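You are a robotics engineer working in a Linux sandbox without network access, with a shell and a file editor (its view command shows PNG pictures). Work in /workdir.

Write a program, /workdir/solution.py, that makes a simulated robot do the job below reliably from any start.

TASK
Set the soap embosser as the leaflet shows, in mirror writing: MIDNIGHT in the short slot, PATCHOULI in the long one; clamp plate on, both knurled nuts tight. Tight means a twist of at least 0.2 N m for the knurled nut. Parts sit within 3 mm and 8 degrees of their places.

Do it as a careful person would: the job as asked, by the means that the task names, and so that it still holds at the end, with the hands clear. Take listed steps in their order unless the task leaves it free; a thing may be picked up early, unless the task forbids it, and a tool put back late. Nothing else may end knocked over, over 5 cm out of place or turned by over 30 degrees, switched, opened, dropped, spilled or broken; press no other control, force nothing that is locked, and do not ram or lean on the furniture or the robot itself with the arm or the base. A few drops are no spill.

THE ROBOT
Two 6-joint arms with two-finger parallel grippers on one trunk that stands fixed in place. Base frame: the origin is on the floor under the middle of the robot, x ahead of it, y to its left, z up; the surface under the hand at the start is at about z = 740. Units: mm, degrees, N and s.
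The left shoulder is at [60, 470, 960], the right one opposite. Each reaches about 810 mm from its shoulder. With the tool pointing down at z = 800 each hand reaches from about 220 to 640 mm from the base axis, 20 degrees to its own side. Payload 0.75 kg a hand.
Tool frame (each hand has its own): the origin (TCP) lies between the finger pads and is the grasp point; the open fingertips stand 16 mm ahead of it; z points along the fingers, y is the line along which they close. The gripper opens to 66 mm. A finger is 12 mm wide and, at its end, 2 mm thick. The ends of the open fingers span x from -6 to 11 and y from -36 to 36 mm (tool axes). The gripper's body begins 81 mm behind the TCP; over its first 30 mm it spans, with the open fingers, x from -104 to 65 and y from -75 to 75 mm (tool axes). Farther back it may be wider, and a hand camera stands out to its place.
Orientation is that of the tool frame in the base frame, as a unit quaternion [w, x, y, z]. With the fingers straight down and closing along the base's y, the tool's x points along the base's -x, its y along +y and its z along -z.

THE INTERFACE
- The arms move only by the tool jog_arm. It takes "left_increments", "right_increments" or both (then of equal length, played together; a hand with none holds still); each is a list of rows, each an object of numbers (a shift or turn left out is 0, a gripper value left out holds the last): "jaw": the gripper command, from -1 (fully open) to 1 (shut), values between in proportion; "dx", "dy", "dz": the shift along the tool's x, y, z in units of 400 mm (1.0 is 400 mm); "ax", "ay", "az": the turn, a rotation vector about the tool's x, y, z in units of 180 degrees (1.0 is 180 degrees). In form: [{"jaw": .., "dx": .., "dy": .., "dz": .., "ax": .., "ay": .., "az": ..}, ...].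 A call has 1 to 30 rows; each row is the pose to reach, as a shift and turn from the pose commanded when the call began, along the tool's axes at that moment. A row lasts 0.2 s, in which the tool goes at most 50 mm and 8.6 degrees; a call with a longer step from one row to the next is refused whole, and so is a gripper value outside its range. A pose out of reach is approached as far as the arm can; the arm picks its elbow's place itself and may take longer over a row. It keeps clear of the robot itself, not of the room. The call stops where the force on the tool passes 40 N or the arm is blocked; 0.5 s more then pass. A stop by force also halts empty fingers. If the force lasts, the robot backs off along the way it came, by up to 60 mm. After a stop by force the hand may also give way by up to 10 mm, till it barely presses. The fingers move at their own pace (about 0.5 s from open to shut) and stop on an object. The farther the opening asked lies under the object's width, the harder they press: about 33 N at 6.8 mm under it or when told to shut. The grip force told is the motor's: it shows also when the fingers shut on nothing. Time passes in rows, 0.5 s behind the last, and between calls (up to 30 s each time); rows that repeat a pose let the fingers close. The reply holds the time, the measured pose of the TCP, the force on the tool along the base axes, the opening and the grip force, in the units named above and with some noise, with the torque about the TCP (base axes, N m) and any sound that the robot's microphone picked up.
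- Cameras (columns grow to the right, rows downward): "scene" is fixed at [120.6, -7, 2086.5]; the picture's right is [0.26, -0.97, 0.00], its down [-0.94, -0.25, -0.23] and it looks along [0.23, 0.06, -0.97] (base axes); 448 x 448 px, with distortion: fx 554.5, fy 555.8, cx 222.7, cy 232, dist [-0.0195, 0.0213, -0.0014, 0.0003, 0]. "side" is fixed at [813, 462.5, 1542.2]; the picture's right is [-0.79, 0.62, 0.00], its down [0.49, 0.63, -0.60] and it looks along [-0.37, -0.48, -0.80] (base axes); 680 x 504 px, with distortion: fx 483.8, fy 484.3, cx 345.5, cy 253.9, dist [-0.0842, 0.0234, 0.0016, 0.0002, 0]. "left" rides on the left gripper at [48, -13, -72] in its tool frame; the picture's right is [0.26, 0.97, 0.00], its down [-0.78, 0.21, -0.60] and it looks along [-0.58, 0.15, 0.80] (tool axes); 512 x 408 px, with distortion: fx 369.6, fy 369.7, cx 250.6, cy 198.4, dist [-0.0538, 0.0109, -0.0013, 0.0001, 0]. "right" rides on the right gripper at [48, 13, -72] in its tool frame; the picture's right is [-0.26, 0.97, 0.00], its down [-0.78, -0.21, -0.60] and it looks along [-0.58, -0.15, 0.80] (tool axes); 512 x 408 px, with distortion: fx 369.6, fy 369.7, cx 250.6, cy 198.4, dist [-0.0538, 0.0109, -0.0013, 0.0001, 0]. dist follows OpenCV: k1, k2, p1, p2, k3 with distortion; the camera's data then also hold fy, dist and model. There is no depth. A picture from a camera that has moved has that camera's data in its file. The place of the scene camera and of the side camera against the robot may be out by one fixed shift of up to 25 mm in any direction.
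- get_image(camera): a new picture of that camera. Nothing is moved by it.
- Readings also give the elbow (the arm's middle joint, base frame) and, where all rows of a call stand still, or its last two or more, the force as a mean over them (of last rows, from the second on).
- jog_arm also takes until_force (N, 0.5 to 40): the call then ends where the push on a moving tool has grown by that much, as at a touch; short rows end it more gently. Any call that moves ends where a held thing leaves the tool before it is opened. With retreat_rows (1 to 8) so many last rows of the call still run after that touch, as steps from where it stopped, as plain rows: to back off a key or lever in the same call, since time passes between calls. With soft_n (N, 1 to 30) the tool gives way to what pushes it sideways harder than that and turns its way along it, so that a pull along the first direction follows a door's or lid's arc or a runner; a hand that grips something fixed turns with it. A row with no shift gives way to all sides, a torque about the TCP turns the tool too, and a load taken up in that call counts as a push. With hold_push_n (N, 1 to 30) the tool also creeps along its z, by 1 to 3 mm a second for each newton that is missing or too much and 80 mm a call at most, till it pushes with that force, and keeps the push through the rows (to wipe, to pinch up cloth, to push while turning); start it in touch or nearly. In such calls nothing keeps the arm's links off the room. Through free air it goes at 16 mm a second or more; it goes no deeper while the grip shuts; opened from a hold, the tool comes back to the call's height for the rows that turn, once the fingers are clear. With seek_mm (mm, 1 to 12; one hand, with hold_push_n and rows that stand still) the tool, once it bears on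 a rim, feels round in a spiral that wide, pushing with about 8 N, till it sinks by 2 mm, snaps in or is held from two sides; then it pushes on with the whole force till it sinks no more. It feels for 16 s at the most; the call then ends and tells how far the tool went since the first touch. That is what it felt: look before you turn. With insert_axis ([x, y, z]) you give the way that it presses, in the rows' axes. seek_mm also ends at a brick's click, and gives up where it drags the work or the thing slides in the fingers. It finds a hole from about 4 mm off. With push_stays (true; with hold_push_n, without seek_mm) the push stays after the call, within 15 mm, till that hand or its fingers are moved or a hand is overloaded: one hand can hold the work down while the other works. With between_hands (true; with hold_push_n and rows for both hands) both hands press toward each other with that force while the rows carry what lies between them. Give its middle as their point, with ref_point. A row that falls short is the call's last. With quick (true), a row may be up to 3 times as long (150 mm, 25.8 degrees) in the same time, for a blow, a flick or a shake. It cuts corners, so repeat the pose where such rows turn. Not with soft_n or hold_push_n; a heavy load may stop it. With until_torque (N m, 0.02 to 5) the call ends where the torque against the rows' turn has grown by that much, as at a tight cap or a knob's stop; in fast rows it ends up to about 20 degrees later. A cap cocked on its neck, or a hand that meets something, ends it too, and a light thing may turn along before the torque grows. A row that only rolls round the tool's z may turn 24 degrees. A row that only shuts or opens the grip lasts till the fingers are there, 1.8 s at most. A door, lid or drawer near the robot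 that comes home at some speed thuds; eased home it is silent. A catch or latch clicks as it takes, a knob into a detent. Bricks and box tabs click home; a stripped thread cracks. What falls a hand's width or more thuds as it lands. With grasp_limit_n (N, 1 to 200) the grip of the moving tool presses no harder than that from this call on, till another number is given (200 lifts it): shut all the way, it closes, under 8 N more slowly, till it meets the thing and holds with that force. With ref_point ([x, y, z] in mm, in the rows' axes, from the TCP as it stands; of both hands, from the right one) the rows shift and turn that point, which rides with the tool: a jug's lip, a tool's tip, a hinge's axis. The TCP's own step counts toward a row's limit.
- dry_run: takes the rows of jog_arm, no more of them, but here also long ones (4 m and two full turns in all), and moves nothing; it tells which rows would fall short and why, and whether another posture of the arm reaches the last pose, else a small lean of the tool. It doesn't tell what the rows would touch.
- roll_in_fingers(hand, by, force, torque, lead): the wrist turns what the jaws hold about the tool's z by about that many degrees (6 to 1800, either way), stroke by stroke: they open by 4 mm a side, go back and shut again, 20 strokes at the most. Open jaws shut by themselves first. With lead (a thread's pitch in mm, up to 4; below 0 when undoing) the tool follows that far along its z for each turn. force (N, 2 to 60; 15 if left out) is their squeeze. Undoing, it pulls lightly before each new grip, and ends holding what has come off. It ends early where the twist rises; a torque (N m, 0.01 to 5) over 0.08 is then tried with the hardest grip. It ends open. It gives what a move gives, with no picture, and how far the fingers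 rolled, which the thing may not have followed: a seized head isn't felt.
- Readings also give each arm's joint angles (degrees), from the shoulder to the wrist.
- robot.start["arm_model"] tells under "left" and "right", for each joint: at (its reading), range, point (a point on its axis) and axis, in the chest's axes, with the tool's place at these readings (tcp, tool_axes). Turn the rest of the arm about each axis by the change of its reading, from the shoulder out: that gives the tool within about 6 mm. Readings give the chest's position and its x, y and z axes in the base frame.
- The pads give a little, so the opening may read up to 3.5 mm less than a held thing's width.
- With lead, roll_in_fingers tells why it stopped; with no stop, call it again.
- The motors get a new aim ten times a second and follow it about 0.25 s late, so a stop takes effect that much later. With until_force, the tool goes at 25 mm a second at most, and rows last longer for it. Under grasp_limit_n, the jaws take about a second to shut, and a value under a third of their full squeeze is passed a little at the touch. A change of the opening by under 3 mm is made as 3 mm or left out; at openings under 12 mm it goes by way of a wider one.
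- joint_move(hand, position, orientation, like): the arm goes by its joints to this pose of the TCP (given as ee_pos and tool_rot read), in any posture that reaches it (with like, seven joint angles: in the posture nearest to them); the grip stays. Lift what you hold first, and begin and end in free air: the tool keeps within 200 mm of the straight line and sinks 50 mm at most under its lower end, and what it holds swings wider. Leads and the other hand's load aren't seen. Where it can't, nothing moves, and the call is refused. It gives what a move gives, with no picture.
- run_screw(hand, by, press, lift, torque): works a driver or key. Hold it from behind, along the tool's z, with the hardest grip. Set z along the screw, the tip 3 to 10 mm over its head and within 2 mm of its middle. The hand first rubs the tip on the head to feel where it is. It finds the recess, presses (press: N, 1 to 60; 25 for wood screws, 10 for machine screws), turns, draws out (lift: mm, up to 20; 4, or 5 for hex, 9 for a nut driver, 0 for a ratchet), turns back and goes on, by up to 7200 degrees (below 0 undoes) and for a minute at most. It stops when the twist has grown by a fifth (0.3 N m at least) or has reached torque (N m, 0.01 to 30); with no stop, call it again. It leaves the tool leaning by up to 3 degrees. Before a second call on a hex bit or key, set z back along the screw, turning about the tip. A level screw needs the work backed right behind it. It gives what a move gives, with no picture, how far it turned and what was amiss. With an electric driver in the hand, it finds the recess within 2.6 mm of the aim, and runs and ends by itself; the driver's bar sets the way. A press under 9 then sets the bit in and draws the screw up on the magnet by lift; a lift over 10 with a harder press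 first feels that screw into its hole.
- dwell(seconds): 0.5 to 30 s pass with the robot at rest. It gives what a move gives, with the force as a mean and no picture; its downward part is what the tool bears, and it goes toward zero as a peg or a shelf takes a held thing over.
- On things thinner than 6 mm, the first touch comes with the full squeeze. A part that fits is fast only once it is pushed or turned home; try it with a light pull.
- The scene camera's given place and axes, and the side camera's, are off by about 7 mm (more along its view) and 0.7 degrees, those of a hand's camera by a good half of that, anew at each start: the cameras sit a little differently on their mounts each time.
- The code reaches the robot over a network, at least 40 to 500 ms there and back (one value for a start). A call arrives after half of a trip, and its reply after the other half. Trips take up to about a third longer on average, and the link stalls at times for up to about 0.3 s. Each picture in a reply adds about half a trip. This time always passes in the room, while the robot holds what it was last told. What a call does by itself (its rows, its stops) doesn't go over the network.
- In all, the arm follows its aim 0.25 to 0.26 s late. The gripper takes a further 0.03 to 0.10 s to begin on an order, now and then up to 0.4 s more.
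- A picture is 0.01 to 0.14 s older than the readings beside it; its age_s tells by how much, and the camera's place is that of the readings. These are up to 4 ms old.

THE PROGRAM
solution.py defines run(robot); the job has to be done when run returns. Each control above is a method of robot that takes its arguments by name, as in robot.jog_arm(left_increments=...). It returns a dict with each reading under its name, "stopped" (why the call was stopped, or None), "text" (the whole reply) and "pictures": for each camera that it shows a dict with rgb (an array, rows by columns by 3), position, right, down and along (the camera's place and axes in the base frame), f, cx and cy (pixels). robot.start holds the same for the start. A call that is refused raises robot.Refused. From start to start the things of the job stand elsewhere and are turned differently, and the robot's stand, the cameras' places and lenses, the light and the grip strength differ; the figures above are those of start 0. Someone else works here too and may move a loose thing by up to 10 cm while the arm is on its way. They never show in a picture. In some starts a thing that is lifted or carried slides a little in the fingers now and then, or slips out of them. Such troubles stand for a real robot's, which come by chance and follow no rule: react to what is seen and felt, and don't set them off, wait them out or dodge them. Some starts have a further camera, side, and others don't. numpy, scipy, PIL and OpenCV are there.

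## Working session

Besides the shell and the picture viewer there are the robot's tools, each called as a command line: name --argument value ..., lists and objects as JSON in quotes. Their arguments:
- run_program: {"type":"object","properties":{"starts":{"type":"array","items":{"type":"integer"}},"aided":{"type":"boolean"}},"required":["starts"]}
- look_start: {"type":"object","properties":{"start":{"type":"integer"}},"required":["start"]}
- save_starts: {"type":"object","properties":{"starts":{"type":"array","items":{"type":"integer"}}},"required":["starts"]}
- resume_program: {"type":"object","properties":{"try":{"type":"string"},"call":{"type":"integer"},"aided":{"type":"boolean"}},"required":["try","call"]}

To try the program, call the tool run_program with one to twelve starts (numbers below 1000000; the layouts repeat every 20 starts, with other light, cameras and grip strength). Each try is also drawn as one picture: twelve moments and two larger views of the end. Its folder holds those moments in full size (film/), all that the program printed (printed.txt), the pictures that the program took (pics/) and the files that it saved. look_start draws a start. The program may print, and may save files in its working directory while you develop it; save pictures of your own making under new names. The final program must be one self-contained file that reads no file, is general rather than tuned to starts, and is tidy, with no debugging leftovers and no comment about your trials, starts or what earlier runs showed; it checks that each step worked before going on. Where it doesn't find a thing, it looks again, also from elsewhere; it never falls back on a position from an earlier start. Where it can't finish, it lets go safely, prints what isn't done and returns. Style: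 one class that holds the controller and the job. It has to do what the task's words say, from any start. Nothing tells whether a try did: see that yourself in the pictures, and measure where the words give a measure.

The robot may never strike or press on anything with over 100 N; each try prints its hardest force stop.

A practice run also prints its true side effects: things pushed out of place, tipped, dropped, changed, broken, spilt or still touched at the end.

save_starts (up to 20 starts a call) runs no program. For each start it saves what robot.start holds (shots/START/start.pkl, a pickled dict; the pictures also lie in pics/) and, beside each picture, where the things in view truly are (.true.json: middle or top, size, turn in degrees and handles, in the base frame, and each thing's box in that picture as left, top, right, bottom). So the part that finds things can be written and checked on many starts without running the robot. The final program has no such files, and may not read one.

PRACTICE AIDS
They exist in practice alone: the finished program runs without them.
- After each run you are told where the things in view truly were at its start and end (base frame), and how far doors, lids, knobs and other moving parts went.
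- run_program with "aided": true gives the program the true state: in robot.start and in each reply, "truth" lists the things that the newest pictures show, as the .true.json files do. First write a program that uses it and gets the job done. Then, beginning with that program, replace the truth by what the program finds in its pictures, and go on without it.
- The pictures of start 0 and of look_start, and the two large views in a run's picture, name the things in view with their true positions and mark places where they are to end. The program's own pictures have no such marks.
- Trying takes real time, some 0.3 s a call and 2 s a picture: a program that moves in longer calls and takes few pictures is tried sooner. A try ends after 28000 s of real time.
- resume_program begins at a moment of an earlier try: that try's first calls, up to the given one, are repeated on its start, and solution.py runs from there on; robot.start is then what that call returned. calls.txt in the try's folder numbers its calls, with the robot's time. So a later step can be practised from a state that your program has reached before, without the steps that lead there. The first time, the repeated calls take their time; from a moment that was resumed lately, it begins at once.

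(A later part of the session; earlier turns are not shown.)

run_program --starts '[303,312,314,316,317,318,301,309,313,319,302,306]'

```text
start 303: the program ran to its end; ended at 2762 s after 1408 calls; force stops 0; side effects: none; picture: runs/031_start303/film.png
truly, at the start (base frame, mm): clamp plate middle [392.0, 106.0, 762.0], turned -90.0 degrees; letter m block middle [363.0, -112.0, 762.0], turned -148.0 degrees; letter i block middle [318.0, 41.0, 754.0], turned 67.0 degrees; letter d block middle [537.0, 304.0, 762.0], turned -27.0 degrees; letter n block middle [394.0, -167.0, 762.0], turned -179.0 degrees; letter i block middle [302.0, 368.0, 747.0], turned 81.0 degrees; letter g block middle [363.0, 363.0, 762.0], turned -173.0 degrees; letter h block middle [570.0, 80.0, 762.0], turned -165.0 degrees; letter t block middle [488.0, -151.0, 762.0], turned -122.0 degrees; letter p block middle [508.0, -70.0, 762.0], turned -107.0 degrees; letter a block middle [533.0, 341.0, 762.0], turned 26.0 degrees; letter t block middle [534.0, -108.0, 762.0], turned 3.0 degrees; letter c block middle [605.0, 180.0, 748.0], turned 169.0 degrees; letter h block middle [299.0, 224.0, 747.0], turned 11.0 degrees; letter o block middle [445.0, 76.0, 762.0], turned -167.0 degrees; letter u block middle [606.0, -75.0, 747.0], turned 43.0 degrees
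truly, at the end (base frame, mm): clamp plate middle [502.0, 106.0, 764.0], turned -89.0 degrees; letter m block middle [519.0, 56.0, 770.0], turned -89.0 degrees; letter i block middle [519.0, 69.0, 770.0], turned 91.0 degrees; letter d block middle [519.0, 84.0, 770.0], turned -90.0 degrees; letter n block middle [519.0, 98.0, 770.0], turned -90.0 degrees; letter i block middle [486.0, 160.0, 770.0], turned 90.0 degrees; letter g block middle [518.0, 126.0, 770.0], turned -89.0 degrees; letter h block middle [518.0, 140.0, 770.0], turned 91.0 degrees; letter t block middle [487.0, 76.0, 770.0], turned -89.0 degrees; letter p block middle [487.0, 48.0, 770.0], turned -89.0 degrees; letter a block middle [487.0, 62.0, 770.0], turned -89.0 degrees; letter t block middle [518.0, 154.0, 770.0], turned -89.0 degrees; letter c block middle [487.0, 90.0, 770.0], turned -89.0 degrees; letter h block middle [486.0, 104.0, 770.0], turned -90.0 degrees; letter o block middle [486.0, 118.0, 770.0], turned 90.0 degrees; letter u block middle [486.0, 132.0, 770.0], turned -90.0 degrees
Trouble with letter 4 of PATCHOULI: it is not where it should be.
The embosser is set, the left nut with 0.43 N m and the right nut with 0.32 N m.

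start 312: the program ran to its end; ended at 2686 s after 1436 calls; force stops 0; side effects: none; picture: runs/031_start312/film.png
truly, at the start (base frame, mm): clamp plate middle [392.0, 6.0, 762.0], turned -90.0 degrees; letter m block middle [467.0, -191.0, 762.0], turned 101.0 degrees; letter i block middle [560.0, 134.0, 762.0], turned 172.0 degrees; letter d block middle [298.0, -36.0, 747.0], turned 8.0 degrees; letter n block middle [349.0, -137.0, 762.0], turned -2.0 degrees; letter i block middle [401.0, -141.0, 762.0], turned 117.0 degrees; letter g block middle [432.0, 167.0, 762.0], turned -123.0 degrees; letter h block middle [565.0, -27.0, 762.0], turned 70.0 degrees; letter t block middle [561.0, -183.0, 762.0], turned -98.0 degrees; letter p block middle [303.0, -56.0, 747.0], turned 160.0 degrees; letter a block middle [492.0, 171.0, 762.0], turned 57.0 degrees; letter t block middle [455.0, -149.0, 762.0], turned 178.0 degrees; letter c block middle [314.0, 188.0, 754.0], turned 17.0 degrees; letter h block middle [594.0, 211.0, 754.0], turned -73.0 degrees; letter o block middle [606.0, -60.0, 747.0], turned 81.0 degrees; letter u block middle [572.0, 26.0, 762.0], turned -121.0 degrees
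truly, at the end (base frame, mm): clamp plate middle [500.0, 8.0, 764.0], turned -90.0 degrees; letter m block middle [516.0, -42.0, 770.0], turned -90.0 degrees; letter i block middle [485.0, 62.0, 770.0], turned 90.0 degrees; letter d block middle [516.0, -15.0, 770.0], turned -90.0 degrees; letter n block middle [516.0, -1.0, 770.0], turned -90.0 degrees; letter i block middle [516.0, -28.0, 770.0], turned 90.0 degrees; letter g block middle [517.0, 27.0, 770.0], turned -90.0 degrees; letter h block middle [517.0, 41.0, 770.0], turned -90.0 degrees; letter t block middle [484.0, -21.0, 770.0], turned -90.0 degrees; letter p block middle [484.0, -49.0, 770.0], turned -90.0 degrees; letter a block middle [484.0, -35.0, 770.0], turned -90.0 degrees; letter t block middle [517.0, 55.0, 770.0], turned -90.0 degrees; letter c block middle [484.0, -7.0, 770.0], turned -90.0 degrees; letter h block middle [485.0, 7.0, 770.0], turned -90.0 degrees; letter o block middle [485.0, 21.0, 770.0], turned -90.0 degrees; letter u block middle [485.0, 35.0, 770.0], turned -90.0 degrees
Trouble with letter 3 of MIDNIGHT: it is not in the fingers as it should be.
The embosser is set, the left nut with 0.29 N m and the right nut with 0.29 N m.

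start 314: the program ran to its end; ended at 2718 s after 1366 calls; force stops 0; side effects: none; picture: runs/031_start314/film.png
truly, at the start (base frame, mm): clamp plate middle [342.0, 6.0, 762.0], turned -90.0 degrees; letter m block middle [541.0, -153.0, 754.0], turned -152.0 degrees; letter i block middle [550.0, -32.0, 747.0], turned 19.0 degrees; letter d block middle [266.0, -62.0, 754.0], turned 147.0 degrees; letter n block middle [473.0, -141.0, 762.0], turned -161.0 degrees; letter i block middle [520.0, 260.0, 762.0], turned -80.0 degrees; letter g block middle [248.0, 160.0, 747.0], turned -166.0 degrees; letter h block middle [258.0, 136.0, 748.0], turned -86.0 degrees; letter t block middle [399.0, -138.0, 762.0], turned -52.0 degrees; letter p block middle [314.0, -216.0, 762.0], turned 63.0 degrees; letter a block middle [296.0, 255.0, 762.0], turned -10.0 degrees; letter t block middle [344.0, -265.0, 762.0], turned 174.0 degrees; letter c block middle [323.0, 145.0, 762.0], turned -162.0 degrees; letter h block middle [397.0, 20.0, 762.0], turned 89.0 degrees; letter o block middle [546.0, -235.0, 747.0], turned -38.0 degrees; letter u block middle [564.0, -108.0, 748.0], turned -87.0 degrees
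truly, at the end (base frame, mm): clamp plate middle [450.0, 6.0, 764.0], turned -91.0 degrees; letter m block middle [465.0, -43.0, 770.0], turned -91.0 degrees; letter i block middle [435.0, 63.0, 770.0], turned 89.0 degrees; letter d block middle [466.0, -15.0, 770.0], turned -91.0 degrees; letter n block middle [466.0, -1.0, 770.0], turned -91.0 degrees; letter i block middle [466.0, 13.0, 770.0], turned 89.0 degrees; letter g block middle [466.0, 27.0, 770.0], turned -91.0 degrees; letter h block middle [434.0, 6.0, 770.0], turned 89.0 degrees; letter t block middle [467.0, 55.0, 770.0], turned -91.0 degrees; letter p block middle [433.0, -50.0, 770.0], turned -91.0 degrees; letter a block middle [433.0, -35.0, 770.0], turned -91.0 degrees; letter t block middle [434.0, -21.0, 770.0], turned -91.0 degrees; letter c block middle [434.0, -8.0, 770.0], turned -91.0 degrees; letter h block middle [467.0, 41.0, 770.0], turned 89.0 degrees; letter o block middle [434.0, 21.0, 770.0], turned 89.0 degrees; letter u block middle [435.0, 35.0, 770.0], turned -91.0 degrees
The embosser is set, the left nut with 0.29 N m and the right nut with 0.29 N m.

start 316: the program ran to its end; ended at 2543 s after 1300 calls; force stops 0; side effects: none; picture: runs/031_start316/film.png
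truly, at the start (base frame, mm): clamp plate middle [342.0, 156.0, 762.0], turned -90.0 degrees; letter m block middle [522.0, 38.0, 762.0], turned 75.0 degrees; letter i block middle [248.0, 165.0, 747.0], turned 23.0 degrees; letter d block middle [519.0, 242.0, 762.0], turned -75.0 degrees; letter n block middle [505.0, -110.0, 762.0], turned -66.0 degrees; letter i block middle [546.0, 310.0, 754.0], turned -79.0 degrees; letter g block middle [268.0, 333.0, 754.0], turned 116.0 degrees; letter h block middle [466.0, 342.0, 762.0], turned 99.0 degrees; letter t block middle [497.0, -80.0, 762.0], turned -81.0 degrees; letter p block middle [265.0, 39.0, 754.0], turned -70.0 degrees; letter a block middle [354.0, 430.0, 762.0], turned 125.0 degrees; letter t block middle [538.0, -2.0, 754.0], turned -149.0 degrees; letter c block middle [540.0, 146.0, 754.0], turned 158.0 degrees; letter h block middle [246.0, 283.0, 748.0], turned 17.0 degrees; letter o block middle [255.0, 117.0, 747.0], turned 128.0 degrees; letter u block middle [323.0, -8.0, 762.0], turned -147.0 degrees
truly, at the end (base frame, mm): clamp plate middle [452.0, 157.0, 764.0], turned -90.0 degrees; letter m block middle [467.0, 107.0, 770.0], turned -90.0 degrees; letter i block middle [435.0, 211.0, 770.0], turned -90.0 degrees; letter d block middle [467.0, 135.0, 770.0], turned -90.0 degrees; letter n block middle [467.0, 148.0, 770.0], turned -90.0 degrees; letter i block middle [467.0, 162.0, 770.0], turned -90.0 degrees; letter g block middle [467.0, 176.0, 770.0], turned -90.0 degrees; letter h block middle [467.0, 191.0, 770.0], turned -90.0 degrees; letter t block middle [435.0, 128.0, 770.0], turned -90.0 degrees; letter p block middle [435.0, 101.0, 770.0], turned -90.0 degrees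; letter a block middle [435.0, 114.0, 770.0], turned -90.0 degrees; letter t block middle [467.0, 205.0, 770.0], turned -90.0 degrees; letter c block middle [435.0, 142.0, 770.0], turned -90.0 degrees; letter h block middle [435.0, 156.0, 770.0], turned -90.0 degrees; letter o block middle [435.0, 170.0, 770.0], turned -90.0 degrees; letter u block middle [435.0, 184.0, 770.0], turned -90.0 degrees
The embosser is set, the left nut with 0.41 N m and the right nut with 0.37 N m.

start 317: the program ran to its end; ended at 2157 s after 1320 calls; force stops 0; side effects: none; picture: runs/031_start317/film.png
truly, at the start (base frame, mm): clamp plate middle [392.0, 106.0, 762.0], turned -90.0 degrees; letter m block middle [562.0, 26.0, 762.0], turned -82.0 degrees; letter i block middle [446.0, -8.0, 762.0], turned 168.0 degrees; letter d block middle [593.0, 84.0, 754.0], turned 176.0 degrees; letter n block middle [567.0, -187.0, 754.0], turned 71.0 degrees; letter i block middle [373.0, 382.0, 762.0], turned -24.0 degrees; letter g block middle [335.0, 358.0, 762.0], turned 33.0 degrees; letter h block middle [588.0, 243.0, 754.0], turned -45.0 degrees; letter t block middle [317.0, 122.0, 754.0], turned -69.0 degrees; letter p block middle [528.0, -90.0, 762.0], turned 158.0 degrees; letter a block middle [446.0, 269.0, 762.0], turned -129.0 degrees; letter t block middle [430.0, -193.0, 754.0], turned -152.0 degrees; letter c block middle [594.0, 194.0, 754.0], turned 82.0 degrees; letter h block middle [367.0, 260.0, 762.0], turned 151.0 degrees; letter o block middle [317.0, -145.0, 754.0], turned -161.0 degrees; letter u block middle [593.0, -80.0, 754.0], turned -16.0 degrees
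truly, at the end (base frame, mm): clamp plate middle [500.0, 104.0, 764.0], turned -90.0 degrees; letter m block middle [517.0, 56.0, 770.0], turned -90.0 degrees; letter i block middle [516.0, 70.0, 770.0], turned 91.0 degrees; letter d block middle [516.0, 84.0, 770.0], turned -89.0 degrees; letter n block middle [516.0, 98.0, 770.0], turned 90.0 degrees; letter i block middle [516.0, 112.0, 770.0], turned -89.0 degrees; letter g block middle [516.0, 126.0, 770.0], turned -89.0 degrees; letter h block middle [516.0, 140.0, 770.0], turned -90.0 degrees; letter t block middle [516.0, 154.0, 770.0], turned -90.0 degrees; letter p block middle [485.0, 50.0, 770.0], turned -90.0 degrees; letter a block middle [485.0, 63.0, 770.0], turned -90.0 degrees; letter t block middle [484.0, 77.0, 770.0], turned -90.0 degrees; letter c block middle [484.0, 92.0, 770.0], turned -90.0 degrees; letter h block middle [484.0, 105.0, 770.0], turned 91.0 degrees; letter o block middle [484.0, 120.0, 770.0], turned -89.0 degrees; letter u block middle [483.0, 134.0, 770.0], turned -90.0 degrees
Trouble with letter 1 of MIDNIGHT: it is not where it should be.
The embosser is set, the left nut with 0.37 N m and the right nut with 0.32 N m.

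start 318: the program ran to its end; ended at 6623 s after 2565 calls; force stops 1, the hardest at 40 N; side effects: st i2 on the floor; picture: runs/031_start318/film.png
truly, at the start (base frame, mm): clamp plate middle [392.0, 6.0, 762.0], turned -90.0 degrees; letter m block middle [446.0, -23.0, 762.0], turned 172.0 degrees; letter i block middle [593.0, 171.0, 754.0], turned -144.0 degrees; letter d block middle [606.0, 218.0, 748.0], turned 62.0 degrees; letter n block middle [297.0, -165.0, 747.0], turned -41.0 degrees; letter i block middle [339.0, 261.0, 762.0], turned -31.0 degrees; letter g block middle [343.0, 194.0, 762.0], turned -85.0 degrees; letter h block middle [560.0, -61.0, 762.0], turned -30.0 degrees; letter t block middle [300.0, -9.0, 747.0], turned -179.0 degrees; letter p block middle [570.0, 24.0, 762.0], turned -41.0 degrees; letter a block middle [440.0, 151.0, 762.0], turned 2.0 degrees; letter t block middle [421.0, -163.0, 762.0], turned -2.0 degrees; letter c block middle [495.0, 183.0, 762.0], turned -72.0 degrees; letter h block middle [591.0, 246.0, 747.0], turned -164.0 degrees; letter o block middle [563.0, -110.0, 762.0], turned -104.0 degrees; letter u block middle [503.0, -156.0, 762.0], turned -146.0 degrees
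truly, at the end (base frame, mm): clamp plate middle [389.0, 7.0, 762.0], turned -90.0 degrees; letter m block middle [488.0, -45.0, 770.0], turned -85.0 degrees; letter i block middle [487.0, -31.0, 770.0], turned 95.0 degrees; letter d block middle [486.0, -18.0, 770.0], turned -85.0 degrees; letter n block middle [484.0, -4.0, 770.0], turned 95.0 degrees; letter i block middle [483.0, 10.0, 770.0], turned -85.0 degrees; letter g block middle [351.0, 207.0, 764.0], turned -89.0 degrees; letter h block middle [558.0, -59.0, 762.0], turned -29.0 degrees; letter t block middle [391.0, 161.0, 762.0], turned -179.0 degrees; letter p block middle [568.0, 26.0, 762.0], turned -41.0 degrees; letter a block middle [368.0, 177.0, 762.0], turned -22.0 degrees; letter t block middle [420.0, -163.0, 762.0], turned -2.0 degrees; letter c block middle [485.0, 186.0, 762.0], turned -73.0 degrees; letter h block middle [357.0, -151.0, 762.0], turned -81.0 degrees; letter o block middle [562.0, -108.0, 762.0], turned -104.0 degrees; letter u block middle [502.0, -155.0, 762.0], turned -145.0 degrees
Trouble with letter 3 of MIDNIGHT: the fingers did not close on it.
Trouble with letter 3 of MIDNIGHT: the fingers did not close on it.
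Trouble with letter 3 of MIDNIGHT: it is not where it should be.
Trouble with letter 3 of MIDNIGHT: the fingers did not close on it.
Trouble with letter 1 of MIDNIGHT: it is not where it should be.
Trouble with letter 3 of MIDNIGHT: no block with that letter was found.
Trouble with letter 3 of MIDNIGHT: it did not go into its slot.
Trouble with letter 3 of MIDNIGHT: it is not where it should be.
Trouble with letter 4 of MIDNIGHT: no block with that letter was found.
Trouble with letter 6 of MIDNIGHT: no block with that letter was found.
Trouble with letter 6 of MIDNIGHT: it is not where it should be.
Trouble with letter 6 of MIDNIGHT: no block with that letter was found.
Trouble with letter 6 of MIDNIGHT: it is not where it should be.
Trouble with letter 6 of MIDNIGHT: no block with that letter was found.
Trouble with letter 6 of MIDNIGHT: no block with that letter was found.
Trouble with letter 6 of MIDNIGHT: no block with that letter was found.
Trouble with letter 6 of MIDNIGHT: the fingers did not close on it.
Not done: MIDNIGHT from its letter 6 on, PATCHOULI from its letter 1 on, the clamp plate, the left nut, the right nut, tightening the nuts.

start 301: the program ran to its end; ended at 2290 s after 1364 calls; force stops 0; side effects: none; picture: runs/031_start301/film.png
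truly, at the start (base frame, mm): clamp plate middle [392.0, 106.0, 762.0], turned -90.0 degrees; letter m block middle [370.0, -79.0, 762.0], turned 105.0 degrees; letter i block middle [315.0, 70.0, 747.0], turned -85.0 degrees; letter d block middle [448.0, 173.0, 762.0], turned -4.0 degrees; letter n block middle [528.0, -39.0, 762.0], turned 30.0 degrees; letter i block middle [393.0, 305.0, 762.0], turned 145.0 degrees; letter g block middle [432.0, 274.0, 762.0], turned -67.0 degrees; letter h block middle [567.0, -5.0, 762.0], turned -109.0 degrees; letter t block middle [382.0, -45.0, 762.0], turned -180.0 degrees; letter p block middle [558.0, 95.0, 762.0], turned -90.0 degrees; letter a block middle [475.0, 259.0, 762.0], turned 153.0 degrees; letter t block middle [402.0, -194.0, 754.0], turned 20.0 degrees; letter c block middle [346.0, 354.0, 762.0], turned -145.0 degrees; letter h block middle [592.0, 221.0, 754.0], turned -39.0 degrees; letter o block middle [337.0, -11.0, 762.0], turned -139.0 degrees; letter u block middle [337.0, -151.0, 762.0], turned -116.0 degrees
truly, at the end (base frame, mm): clamp plate middle [504.0, 106.0, 764.0], turned -90.0 degrees; letter m block middle [519.0, 57.0, 770.0], turned -90.0 degrees; letter i block middle [488.0, 161.0, 770.0], turned -90.0 degrees; letter d block middle [519.0, 85.0, 770.0], turned -90.0 degrees; letter n block middle [520.0, 99.0, 770.0], turned 90.0 degrees; letter i block middle [519.0, 71.0, 770.0], turned 90.0 degrees; letter g block middle [520.0, 127.0, 770.0], turned -90.0 degrees; letter h block middle [488.0, 106.0, 770.0], turned 90.0 degrees; letter t block middle [520.0, 154.0, 770.0], turned -90.0 degrees; letter p block middle [487.0, 51.0, 770.0], turned -90.0 degrees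; letter a block middle [487.0, 64.0, 770.0], turned -90.0 degrees; letter t block middle [487.0, 78.0, 770.0], turned -90.0 degrees; letter c block middle [488.0, 92.0, 770.0], turned -90.0 degrees; letter h block middle [520.0, 140.0, 770.0], turned -90.0 degrees; letter o block middle [487.0, 120.0, 770.0], turned -90.0 degrees; letter u block middle [488.0, 134.0, 770.0], turned -90.0 degrees
The embosser is set, the left nut with 0.34 N m and the right nut with 0.38 N m.

start 309: the program ran to its end; ended at 2512 s after 1461 calls; force stops 0; side effects: none; picture: runs/031_start309/film.png
truly, at the start (base frame, mm): clamp plate middle [442.0, 56.0, 762.0], turned -90.0 degrees; letter m block middle [616.0, -28.0, 762.0], turned 50.0 degrees; letter i block middle [396.0, 202.0, 762.0], turned 126.0 degrees; letter d block middle [552.0, 209.0, 762.0], turned 172.0 degrees; letter n block middle [413.0, -183.0, 762.0], turned 25.0 degrees; letter i block middle [365.0, -70.0, 747.0], turned -177.0 degrees; letter g block middle [581.0, 311.0, 762.0], turned 55.0 degrees; letter h block middle [656.0, 266.0, 748.0], turned 104.0 degrees; letter t block middle [443.0, 223.0, 762.0], turned -149.0 degrees; letter p block middle [504.0, -207.0, 762.0], turned -145.0 degrees; letter a block middle [421.0, 300.0, 762.0], turned 43.0 degrees; letter t block middle [364.0, -160.0, 754.0], turned 71.0 degrees; letter c block middle [398.0, 249.0, 762.0], turned 126.0 degrees; letter h block middle [493.0, 261.0, 762.0], turned 12.0 degrees; letter o block middle [638.0, 103.0, 754.0], turned -176.0 degrees; letter u block middle [452.0, -233.0, 754.0], turned 0.0 degrees
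truly, at the end (base frame, mm): clamp plate middle [552.0, 54.0, 764.0], turned -88.0 degrees; letter m block middle [570.0, 5.0, 770.0], turned -88.0 degrees; letter i block middle [568.0, 60.0, 770.0], turned 92.0 degrees; letter d block middle [569.0, 32.0, 770.0], turned -88.0 degrees; letter n block middle [569.0, 46.0, 770.0], turned 92.0 degrees; letter i block middle [535.0, 108.0, 770.0], turned -89.0 degrees; letter g block middle [568.0, 74.0, 770.0], turned -88.0 degrees; letter h block middle [536.0, 52.0, 770.0], turned 92.0 degrees; letter t block middle [537.0, 24.0, 770.0], turned -88.0 degrees; letter p block middle [538.0, -3.0, 770.0], turned -89.0 degrees; letter a block middle [538.0, 11.0, 770.0], turned -88.0 degrees; letter t block middle [567.0, 102.0, 770.0], turned -89.0 degrees; letter c block middle [537.0, 38.0, 770.0], turned -88.0 degrees; letter h block middle [567.0, 88.0, 770.0], turned -89.0 degrees; letter o block middle [536.0, 66.0, 770.0], turned 92.0 degrees; letter u block middle [536.0, 80.0, 770.0], turned -88.0 degrees
Trouble with putting on the right nut: it is not where it should be.
The embosser is set, the left nut with 0.35 N m and the right nut with 0.31 N m.

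start 313: the program ran to its end; ended at 2422 s after 1419 calls; force stops 0; side effects: none; picture: runs/031_start313/film.png
truly, at the start (base frame, mm): clamp plate middle [392.0, 6.0, 762.0], turned -90.0 degrees; letter m block middle [562.0, -193.0, 762.0], turned -96.0 degrees; letter i block middle [387.0, 283.0, 762.0], turned 92.0 degrees; letter d block middle [590.0, 166.0, 754.0], turned -179.0 degrees; letter n block middle [566.0, -16.0, 762.0], turned 109.0 degrees; letter i block middle [315.0, 101.0, 754.0], turned 71.0 degrees; letter g block middle [540.0, 208.0, 762.0], turned 66.0 degrees; letter h block middle [594.0, 211.0, 754.0], turned 158.0 degrees; letter t block middle [315.0, -215.0, 754.0], turned 24.0 degrees; letter p block middle [466.0, -265.0, 762.0], turned -135.0 degrees; letter a block middle [377.0, 197.0, 762.0], turned 157.0 degrees; letter t block middle [580.0, -296.0, 747.0], turned -76.0 degrees; letter c block middle [563.0, 36.0, 762.0], turned 173.0 degrees; letter h block middle [345.0, 280.0, 762.0], turned -81.0 degrees; letter o block middle [296.0, 0.0, 748.0], turned 75.0 degrees; letter u block middle [550.0, -226.0, 762.0], turned -108.0 degrees
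truly, at the end (base frame, mm): clamp plate middle [501.0, 6.0, 764.0], turned -92.0 degrees; letter m block middle [516.0, -42.0, 770.0], turned -92.0 degrees; letter i block middle [487.0, 62.0, 770.0], turned -92.0 degrees; letter d block middle [517.0, -15.0, 770.0], turned -92.0 degrees; letter n block middle [517.0, -1.0, 770.0], turned -92.0 degrees; letter i block middle [518.0, 13.0, 770.0], turned 88.0 degrees; letter g block middle [518.0, 27.0, 770.0], turned -91.0 degrees; letter h block middle [518.0, 41.0, 770.0], turned 89.0 degrees; letter t block middle [518.0, 54.0, 770.0], turned -91.0 degrees; letter p block middle [484.0, -49.0, 770.0], turned -92.0 degrees; letter a block middle [484.0, -35.0, 770.0], turned -92.0 degrees; letter t block middle [485.0, -21.0, 770.0], turned -92.0 degrees; letter c block middle [485.0, -7.0, 770.0], turned -92.0 degrees; letter h block middle [486.0, 7.0, 770.0], turned 88.0 degrees; letter o block middle [486.0, 20.0, 770.0], turned 88.0 degrees; letter u block middle [486.0, 34.0, 770.0], turned -92.0 degrees
Trouble with putting on the left nut: it is not where it should be.
The embosser is set, the left nut with 0.30 N m and the right nut with 0.35 N m.

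start 319: the program ran to its end; ended at 2278 s after 1285 calls; force stops 0; side effects: none; picture: runs/031_start319/film.png
truly, at the start (base frame, mm): clamp plate middle [392.0, 56.0, 762.0], turned -90.0 degrees; letter m block middle [477.0, -188.0, 762.0], turned 143.0 degrees; letter i block middle [319.0, 210.0, 754.0], turned 151.0 degrees; letter d block middle [506.0, 236.0, 762.0], turned 80.0 degrees; letter n block middle [535.0, -243.0, 747.0], turned 96.0 degrees; letter i block middle [450.0, 272.0, 762.0], turned -96.0 degrees; letter g block middle [381.0, 231.0, 762.0], turned 100.0 degrees; letter h block middle [601.0, 129.0, 749.0], turned 75.0 degrees; letter t block middle [557.0, 62.0, 762.0], turned -148.0 degrees; letter p block middle [403.0, -209.0, 762.0], turned 80.0 degrees; letter a block middle [592.0, 222.0, 754.0], turned -161.0 degrees; letter t block middle [299.0, -71.0, 747.0], turned -150.0 degrees; letter c block middle [535.0, 205.0, 762.0], turned 91.0 degrees; letter h block middle [592.0, 309.0, 754.0], turned 144.0 degrees; letter o block middle [338.0, 53.0, 762.0], turned -180.0 degrees; letter u block middle [592.0, -45.0, 754.0], turned -83.0 degrees
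truly, at the end (base frame, mm): clamp plate middle [502.0, 54.0, 764.0], turned -89.0 degrees; letter m block middle [518.0, 7.0, 770.0], turned -89.0 degrees; letter i block middle [518.0, 21.0, 770.0], turned 90.0 degrees; letter d block middle [518.0, 35.0, 770.0], turned -90.0 degrees; letter n block middle [518.0, 49.0, 770.0], turned -90.0 degrees; letter i block middle [519.0, 62.0, 770.0], turned 91.0 degrees; letter g block middle [518.0, 76.0, 770.0], turned -89.0 degrees; letter h block middle [486.0, 55.0, 770.0], turned 90.0 degrees; letter t block middle [518.0, 104.0, 770.0], turned -89.0 degrees; letter p block middle [487.0, -1.0, 770.0], turned -89.0 degrees; letter a block middle [487.0, 13.0, 770.0], turned -89.0 degrees; letter t block middle [486.0, 27.0, 770.0], turned -89.0 degrees; letter c block middle [486.0, 41.0, 770.0], turned -89.0 degrees; letter h block middle [518.0, 90.0, 770.0], turned 91.0 degrees; letter o block middle [486.0, 69.0, 770.0], turned 90.0 degrees; letter u block middle [486.0, 83.0, 770.0], turned -89.0 degrees
The embosser is set, the left nut with 0.39 N m and the right nut with 0.29 N m.

start 302: the program ran to its end; ended at 1404 s after 624 calls; force stops 0; side effects: none; picture: runs/031_start302/film.png
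truly, at the start (base frame, mm): clamp plate middle [342.0, 156.0, 762.0], turned -90.0 degrees; letter m block middle [554.0, 130.0, 747.0], turned -61.0 degrees; letter i block middle [299.0, 319.0, 762.0], turned -7.0 degrees; letter d block middle [519.0, 339.0, 762.0], turned 125.0 degrees; letter n block middle [451.0, -87.0, 762.0], turned -85.0 degrees; letter i block middle [431.0, 308.0, 762.0], turned -66.0 degrees; letter g block middle [267.0, 207.0, 754.0], turned 146.0 degrees; letter h block middle [336.0, 427.0, 762.0], turned 128.0 degrees; letter t block middle [329.0, 3.0, 762.0], turned -102.0 degrees; letter p block middle [325.0, -106.0, 762.0], turned -80.0 degrees; letter a block middle [544.0, 168.0, 747.0], turned -163.0 degrees; letter t block middle [509.0, 40.0, 762.0], turned -107.0 degrees; letter c block middle [548.0, 192.0, 747.0], turned -40.0 degrees; letter h block middle [346.0, 328.0, 762.0], turned 38.0 degrees; letter o block middle [542.0, -13.0, 754.0], turned 114.0 degrees; letter u block middle [266.0, 41.0, 754.0], turned 48.0 degrees
truly, at the end (base frame, mm): clamp plate middle [342.0, 156.0, 762.0], turned -90.0 degrees; letter m block middle [468.0, 107.0, 770.0], turned -88.0 degrees; letter i block middle [299.0, 319.0, 762.0], turned -7.0 degrees; letter d block middle [519.0, 339.0, 762.0], turned 125.0 degrees; letter n block middle [451.0, -87.0, 762.0], turned -85.0 degrees; letter i block middle [431.0, 308.0, 762.0], turned -66.0 degrees; letter g block middle [267.0, 207.0, 754.0], turned 146.0 degrees; letter h block middle [336.0, 427.0, 762.0], turned 128.0 degrees; letter t block middle [329.0, 3.0, 762.0], turned -102.0 degrees; letter p block middle [325.0, -106.0, 762.0], turned -80.0 degrees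; letter a block middle [544.0, 168.0, 747.0], turned -163.0 degrees; letter t block middle [509.0, 40.0, 762.0], turned -107.0 degrees; letter c block middle [548.0, 192.0, 747.0], turned -40.0 degrees; letter h block middle [346.0, 328.0, 762.0], turned 38.0 degrees; letter o block middle [542.0, -13.0, 754.0], turned 114.0 degrees; letter u block middle [266.0, 41.0, 754.0], turned 48.0 degrees
Trouble with letter 3 of MIDNIGHT: no block with that letter was found.
Trouble with letter 3 of MIDNIGHT: no block with that letter was found.
Trouble with letter 3 of MIDNIGHT: no block with that letter was found.
Trouble with letter 3 of MIDNIGHT: no block with that letter was found.
Trouble with letter 3 of MIDNIGHT: no block with that letter was found.
Trouble with letter 3 of MIDNIGHT: no block with that letter was found.
Trouble with letter 3 of MIDNIGHT: no block with that letter was found.
Trouble with letter 3 of MIDNIGHT: no block with that letter was found.
Not done: MIDNIGHT from its letter 3 on, PATCHOULI from its letter 1 on, the clamp plate, the left nut, the right nut, tightening the nuts.

start 306: the program ran to its end; ended at 2525 s after 1440 calls; force stops 0; side effects: none; picture: runs/031_start306/film.png
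truly, at the start (base frame, mm): clamp plate middle [342.0, 106.0, 762.0], turned -90.0 degrees; letter m block middle [245.0, -104.0, 747.0], turned 142.0 degrees; letter i block middle [250.0, 340.0, 748.0], turned 107.0 degrees; letter d block middle [516.0, 278.0, 762.0], turned 115.0 degrees; letter n block middle [285.0, 72.0, 762.0], turned -143.0 degrees; letter i block middle [394.0, 282.0, 762.0], turned -37.0 degrees; letter g block middle [387.0, 341.0, 762.0], turned -67.0 degrees; letter h block middle [341.0, 379.0, 762.0], turned -124.0 degrees; letter t block middle [346.0, 273.0, 762.0], turned 90.0 degrees; letter p block middle [512.0, 139.0, 762.0], turned 123.0 degrees; letter a block middle [537.0, 390.0, 754.0], turned 85.0 degrees; letter t block middle [379.0, -207.0, 747.0], turned 137.0 degrees; letter c block middle [432.0, 285.0, 762.0], turned 126.0 degrees; letter h block middle [538.0, 356.0, 754.0], turned -174.0 degrees; letter o block middle [264.0, -148.0, 754.0], turned 159.0 degrees; letter u block middle [420.0, -154.0, 762.0], turned -38.0 degrees
truly, at the end (base frame, mm): clamp plate middle [452.0, 104.0, 764.0], turned -91.0 degrees; letter m block middle [468.0, 55.0, 770.0], turned -90.0 degrees; letter i block middle [467.0, 69.0, 770.0], turned -90.0 degrees; letter d block middle [467.0, 83.0, 770.0], turned -90.0 degrees; letter n block middle [468.0, 97.0, 770.0], turned -90.0 degrees; letter i block middle [436.0, 160.0, 770.0], turned -91.0 degrees; letter g block middle [468.0, 124.0, 770.0], turned -90.0 degrees; letter h block middle [436.0, 104.0, 770.0], turned 90.0 degrees; letter t block middle [468.0, 152.0, 770.0], turned -91.0 degrees; letter p block middle [436.0, 49.0, 770.0], turned -91.0 degrees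; letter a block middle [436.0, 63.0, 770.0], turned -90.0 degrees; letter t block middle [435.0, 77.0, 770.0], turned -90.0 degrees; letter c block middle [436.0, 91.0, 770.0], turned -90.0 degrees; letter h block middle [468.0, 138.0, 770.0], turned 90.0 degrees; letter o block middle [436.0, 118.0, 770.0], turned 90.0 degrees; letter u block middle [436.0, 132.0, 770.0], turned -90.0 degrees
Trouble with tightening the left nut: the fingers missed the nut.
The embosser is set, the left nut with 0.23 N m and the right nut with 0.27 N m.
```

```bash
cd /workdir; ls; ls runs | tail -20; cmp solution.py dev/final.py && echo same; wc -l solution.py dev/emb.py
```

```text
dev
e.py
o1.txt
o2.txt
pics
runs
shots
solution.py
start0
t.py
v
029_start205
029_start206
029_start207
029_start208
029_start210
029_start211
029_start215
030_start206
031_start301
031_start302
031_start303
031_start306
031_start309
031_start312
031_start313
031_start314
031_start316
031_start317
031_start318
031_start319
same
  2067 solution.py
  2110 dev/emb.py
  4177 total
```

```bash
cd /workdir; ls runs/031_start302 | head; ls runs/031_start302/pics | wc -l; cat runs/031_start302/printed.txt | cut -c1-200 | head -20; echo; cat runs/031_start318/printed.txt | cut -c1-200 | head -40; ls runs/031_start318/pics | wc -l; cat dev/devtools.py
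```

```text
calls.txt
film
film.png
pics
printed.txt
solution.py
532
Trouble with letter 3 of MIDNIGHT: no block with that letter was found.
Trouble with letter 3 of MIDNIGHT: no block with that letter was found.
Trouble with letter 3 of MIDNIGHT: no block with that letter was found.
Trouble with letter 3 of MIDNIGHT: no block with that letter was found.
Trouble with letter 3 of MIDNIGHT: no block with that letter was found.
Trouble with letter 3 of MIDNIGHT: no block with that letter was found.
Trouble with letter 3 of MIDNIGHT: no block with that letter was found.
Trouble with letter 3 of MIDNIGHT: no block with that letter was found.
Not done: MIDNIGHT from its letter 3 on, PATCHOULI from its letter 1 on, the clamp plate, the left nut, the right nut, tightening the nuts.

Trouble with letter 3 of MIDNIGHT: the fingers did not close on it.
Trouble with letter 3 of MIDNIGHT: the fingers did not close on it.
Trouble with letter 3 of MIDNIGHT: it is not where it should be.
Trouble with letter 3 of MIDNIGHT: the fingers did not close on it.
Trouble with letter 1 of MIDNIGHT: it is not where it should be.
Trouble with letter 3 of MIDNIGHT: no block with that letter was found.
Trouble with letter 3 of MIDNIGHT: it did not go into its slot.
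Trouble with letter 3 of MIDNIGHT: it is not where it should be.
Trouble with letter 4 of MIDNIGHT: no block with that letter was found.
Trouble with letter 6 of MIDNIGHT: no block with that letter was found.
Trouble with letter 6 of MIDNIGHT: it is not where it should be.
Trouble with letter 6 of MIDNIGHT: no block with that letter was found.
Trouble with letter 6 of MIDNIGHT: it is not where it should be.
Trouble with letter 6 of MIDNIGHT: no block with that letter was found.
Trouble with letter 6 of MIDNIGHT: no block with that letter was found.
Trouble with letter 6 of MIDNIGHT: no block with that letter was found.
Trouble with letter 6 of MIDNIGHT: the fingers did not close on it.
Not done: MIDNIGHT from its letter 6 on, PATCHOULI from its letter 1 on, the clamp plate, the left nut, the right nut, tightening the nuts.
1886
import pickle, time, traceback, json, glob, os, sys
import numpy as np, cv2
np.set_printoptions(precision=2,suppress=True,linewidth=200)
def strip(r):
    r=dict(r)
    if 'pictures' in r: r['pictures']={c:{k:v for k,v in p.items() if k!='rgb'} for c,p in r['pictures'].items()}
    return r
class Recorder:
    def __init__(s,robot):
        s.robot=robot; s.start=robot.start; s.Refused=robot.Refused; s.log=[]; s.job=None
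    def __getattr__(s,name):
        if name.startswith('__'): raise AttributeError(name)
        def f(**kw):
            t=time.time(); r=getattr(s.robot,name)(**kw)
            why=[fr.name for fr in traceback.extract_stack()[-8:-2]]
            s.log.append(dict(name=name,kw=kw,reply=strip(r),real=time.time()-t,why=why)); return r
        return f
    def save(s,**more): pickle.dump(dict(start=strip(s.start),log=s.log,base=s.__dict__.get('base',0),**more),open('log.pkl','wb'))
def rundir(run):
    return sorted(glob.glob(f'/workdir/runs/{run}'))[0]
class Replay:
    "gives back the recorded replies in order"
    class Refused(Exception): pass
    def __init__(s,run):
        s.dir=rundir(run); s.data=pickle.load(open(s.dir+'/log.pkl','rb')); s.log=s.data['log']; s.i=0
        s.start=s.data['start']
        nums=sorted(int(os.path.basename(f).split('_')[0]) for f in glob.glob(s.dir+'/pics/*.png')); nums=[n for n in nums if n>0]
        s.num=dict(zip([i for i,l in enumerate(s.log) if l['name']=='get_image'],nums))
        for c,p in s.start['pictures'].items(): p['rgb']=s.pic(0,c)
    def pic(s,n,c): return np.ascontiguousarray(cv2.imread(f'{s.dir}/pics/{n:03d}_{c}.png')[...,::-1])
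    def reply(s,i):
        r=dict(s.log[i]['reply'])
        if r.get('pictures'): r['pictures']={c:{**p,'rgb':s.pic(s.num[i],c)} for c,p in r['pictures'].items()}
        return r
    def __getattr__(s,name):
        if name.startswith('__'): raise AttributeError(name)
        def f(**kw):
            if s.i>=len(s.log): raise EOFError
            if s.strict:
                assert s.log[s.i]['name']==name,(s.i,s.log[s.i]['name'],name)
                s.i+=1; return s.reply(s.i-1)
            k=s.i
            while k<len(s.log) and s.log[k]['name']!='get_image': k+=1
            if name=='get_image':
                if k>=len(s.log): raise EOFError
                s.i=k+1; return s.reply(k)
            k-=1
            while s.log[k]['name']=='get_image': k-=1
            return s.reply(k)
        return f
    strict=False

import io
def _shapes():
    import emb
    return {n:getattr(emb,n) for n in ('BOARD','FRAME','PLATE','BLOCK','NUT','BATTENS')}
def dump(job,path,**more):
    S={id(v):k for k,v in _shapes().items()}
    class P(pickle.Pickler):
        def persistent_id(s,o): return S.get(id(o))
    P(open(path,'wb')).dump({**{k:v for k,v in job.__dict__.items() if k!='robot' and not callable(v)},'readings':strip(job.readings),**more})
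def undump(path,robot=None):
    import emb
    S=_shapes()
    class U(pickle.Unpickler):
        def persistent_load(s,k): return S[k]
    j=emb.Embosser.__new__(emb.Embosser); j.__dict__.update(surveyed=True,attempt=None,mishaps=[],lost=[],rounds=0,scans=0); j.__dict__.update(U(open(path,'rb')).load()); j.robot=robot
    for a in j.arms.values():
        if not hasattr(a,'told_mount'): a.told_mount=a.mount; a.mount=a.mount@emb.twist(a.calibration[11:]); a.calibration=np.r_[a.calibration[:11],np.zeros(6)]
    if robot is not None: j.readings.update(robot.start)
    return j

def attach(j,r,base=0):
    "notes to a file, numbered by call"
    f=open('notes.txt','w')
    def fmt(w):
        if isinstance(w,(float,np.floating)): return '%.2f'%w
        if isinstance(w,np.ndarray): return '['+' '.join('%.1f'%a for a in w.ravel())+']'
        return str(w)
    r.base=base
    def note(*w):
        if w[0]=='TROUBLE' and not isinstance(w[1],RuntimeError): traceback.print_exc(file=sys.stdout,limit=-2)
        print(base+len(r.log),*map(fmt,w),file=f,flush=True)
    def check(name=''):
        note('CHECK',name); dump(j,f'ck_{base+len(r.log)}.pkl',views=None); r.save()
    j.note=note; j.check=check
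```

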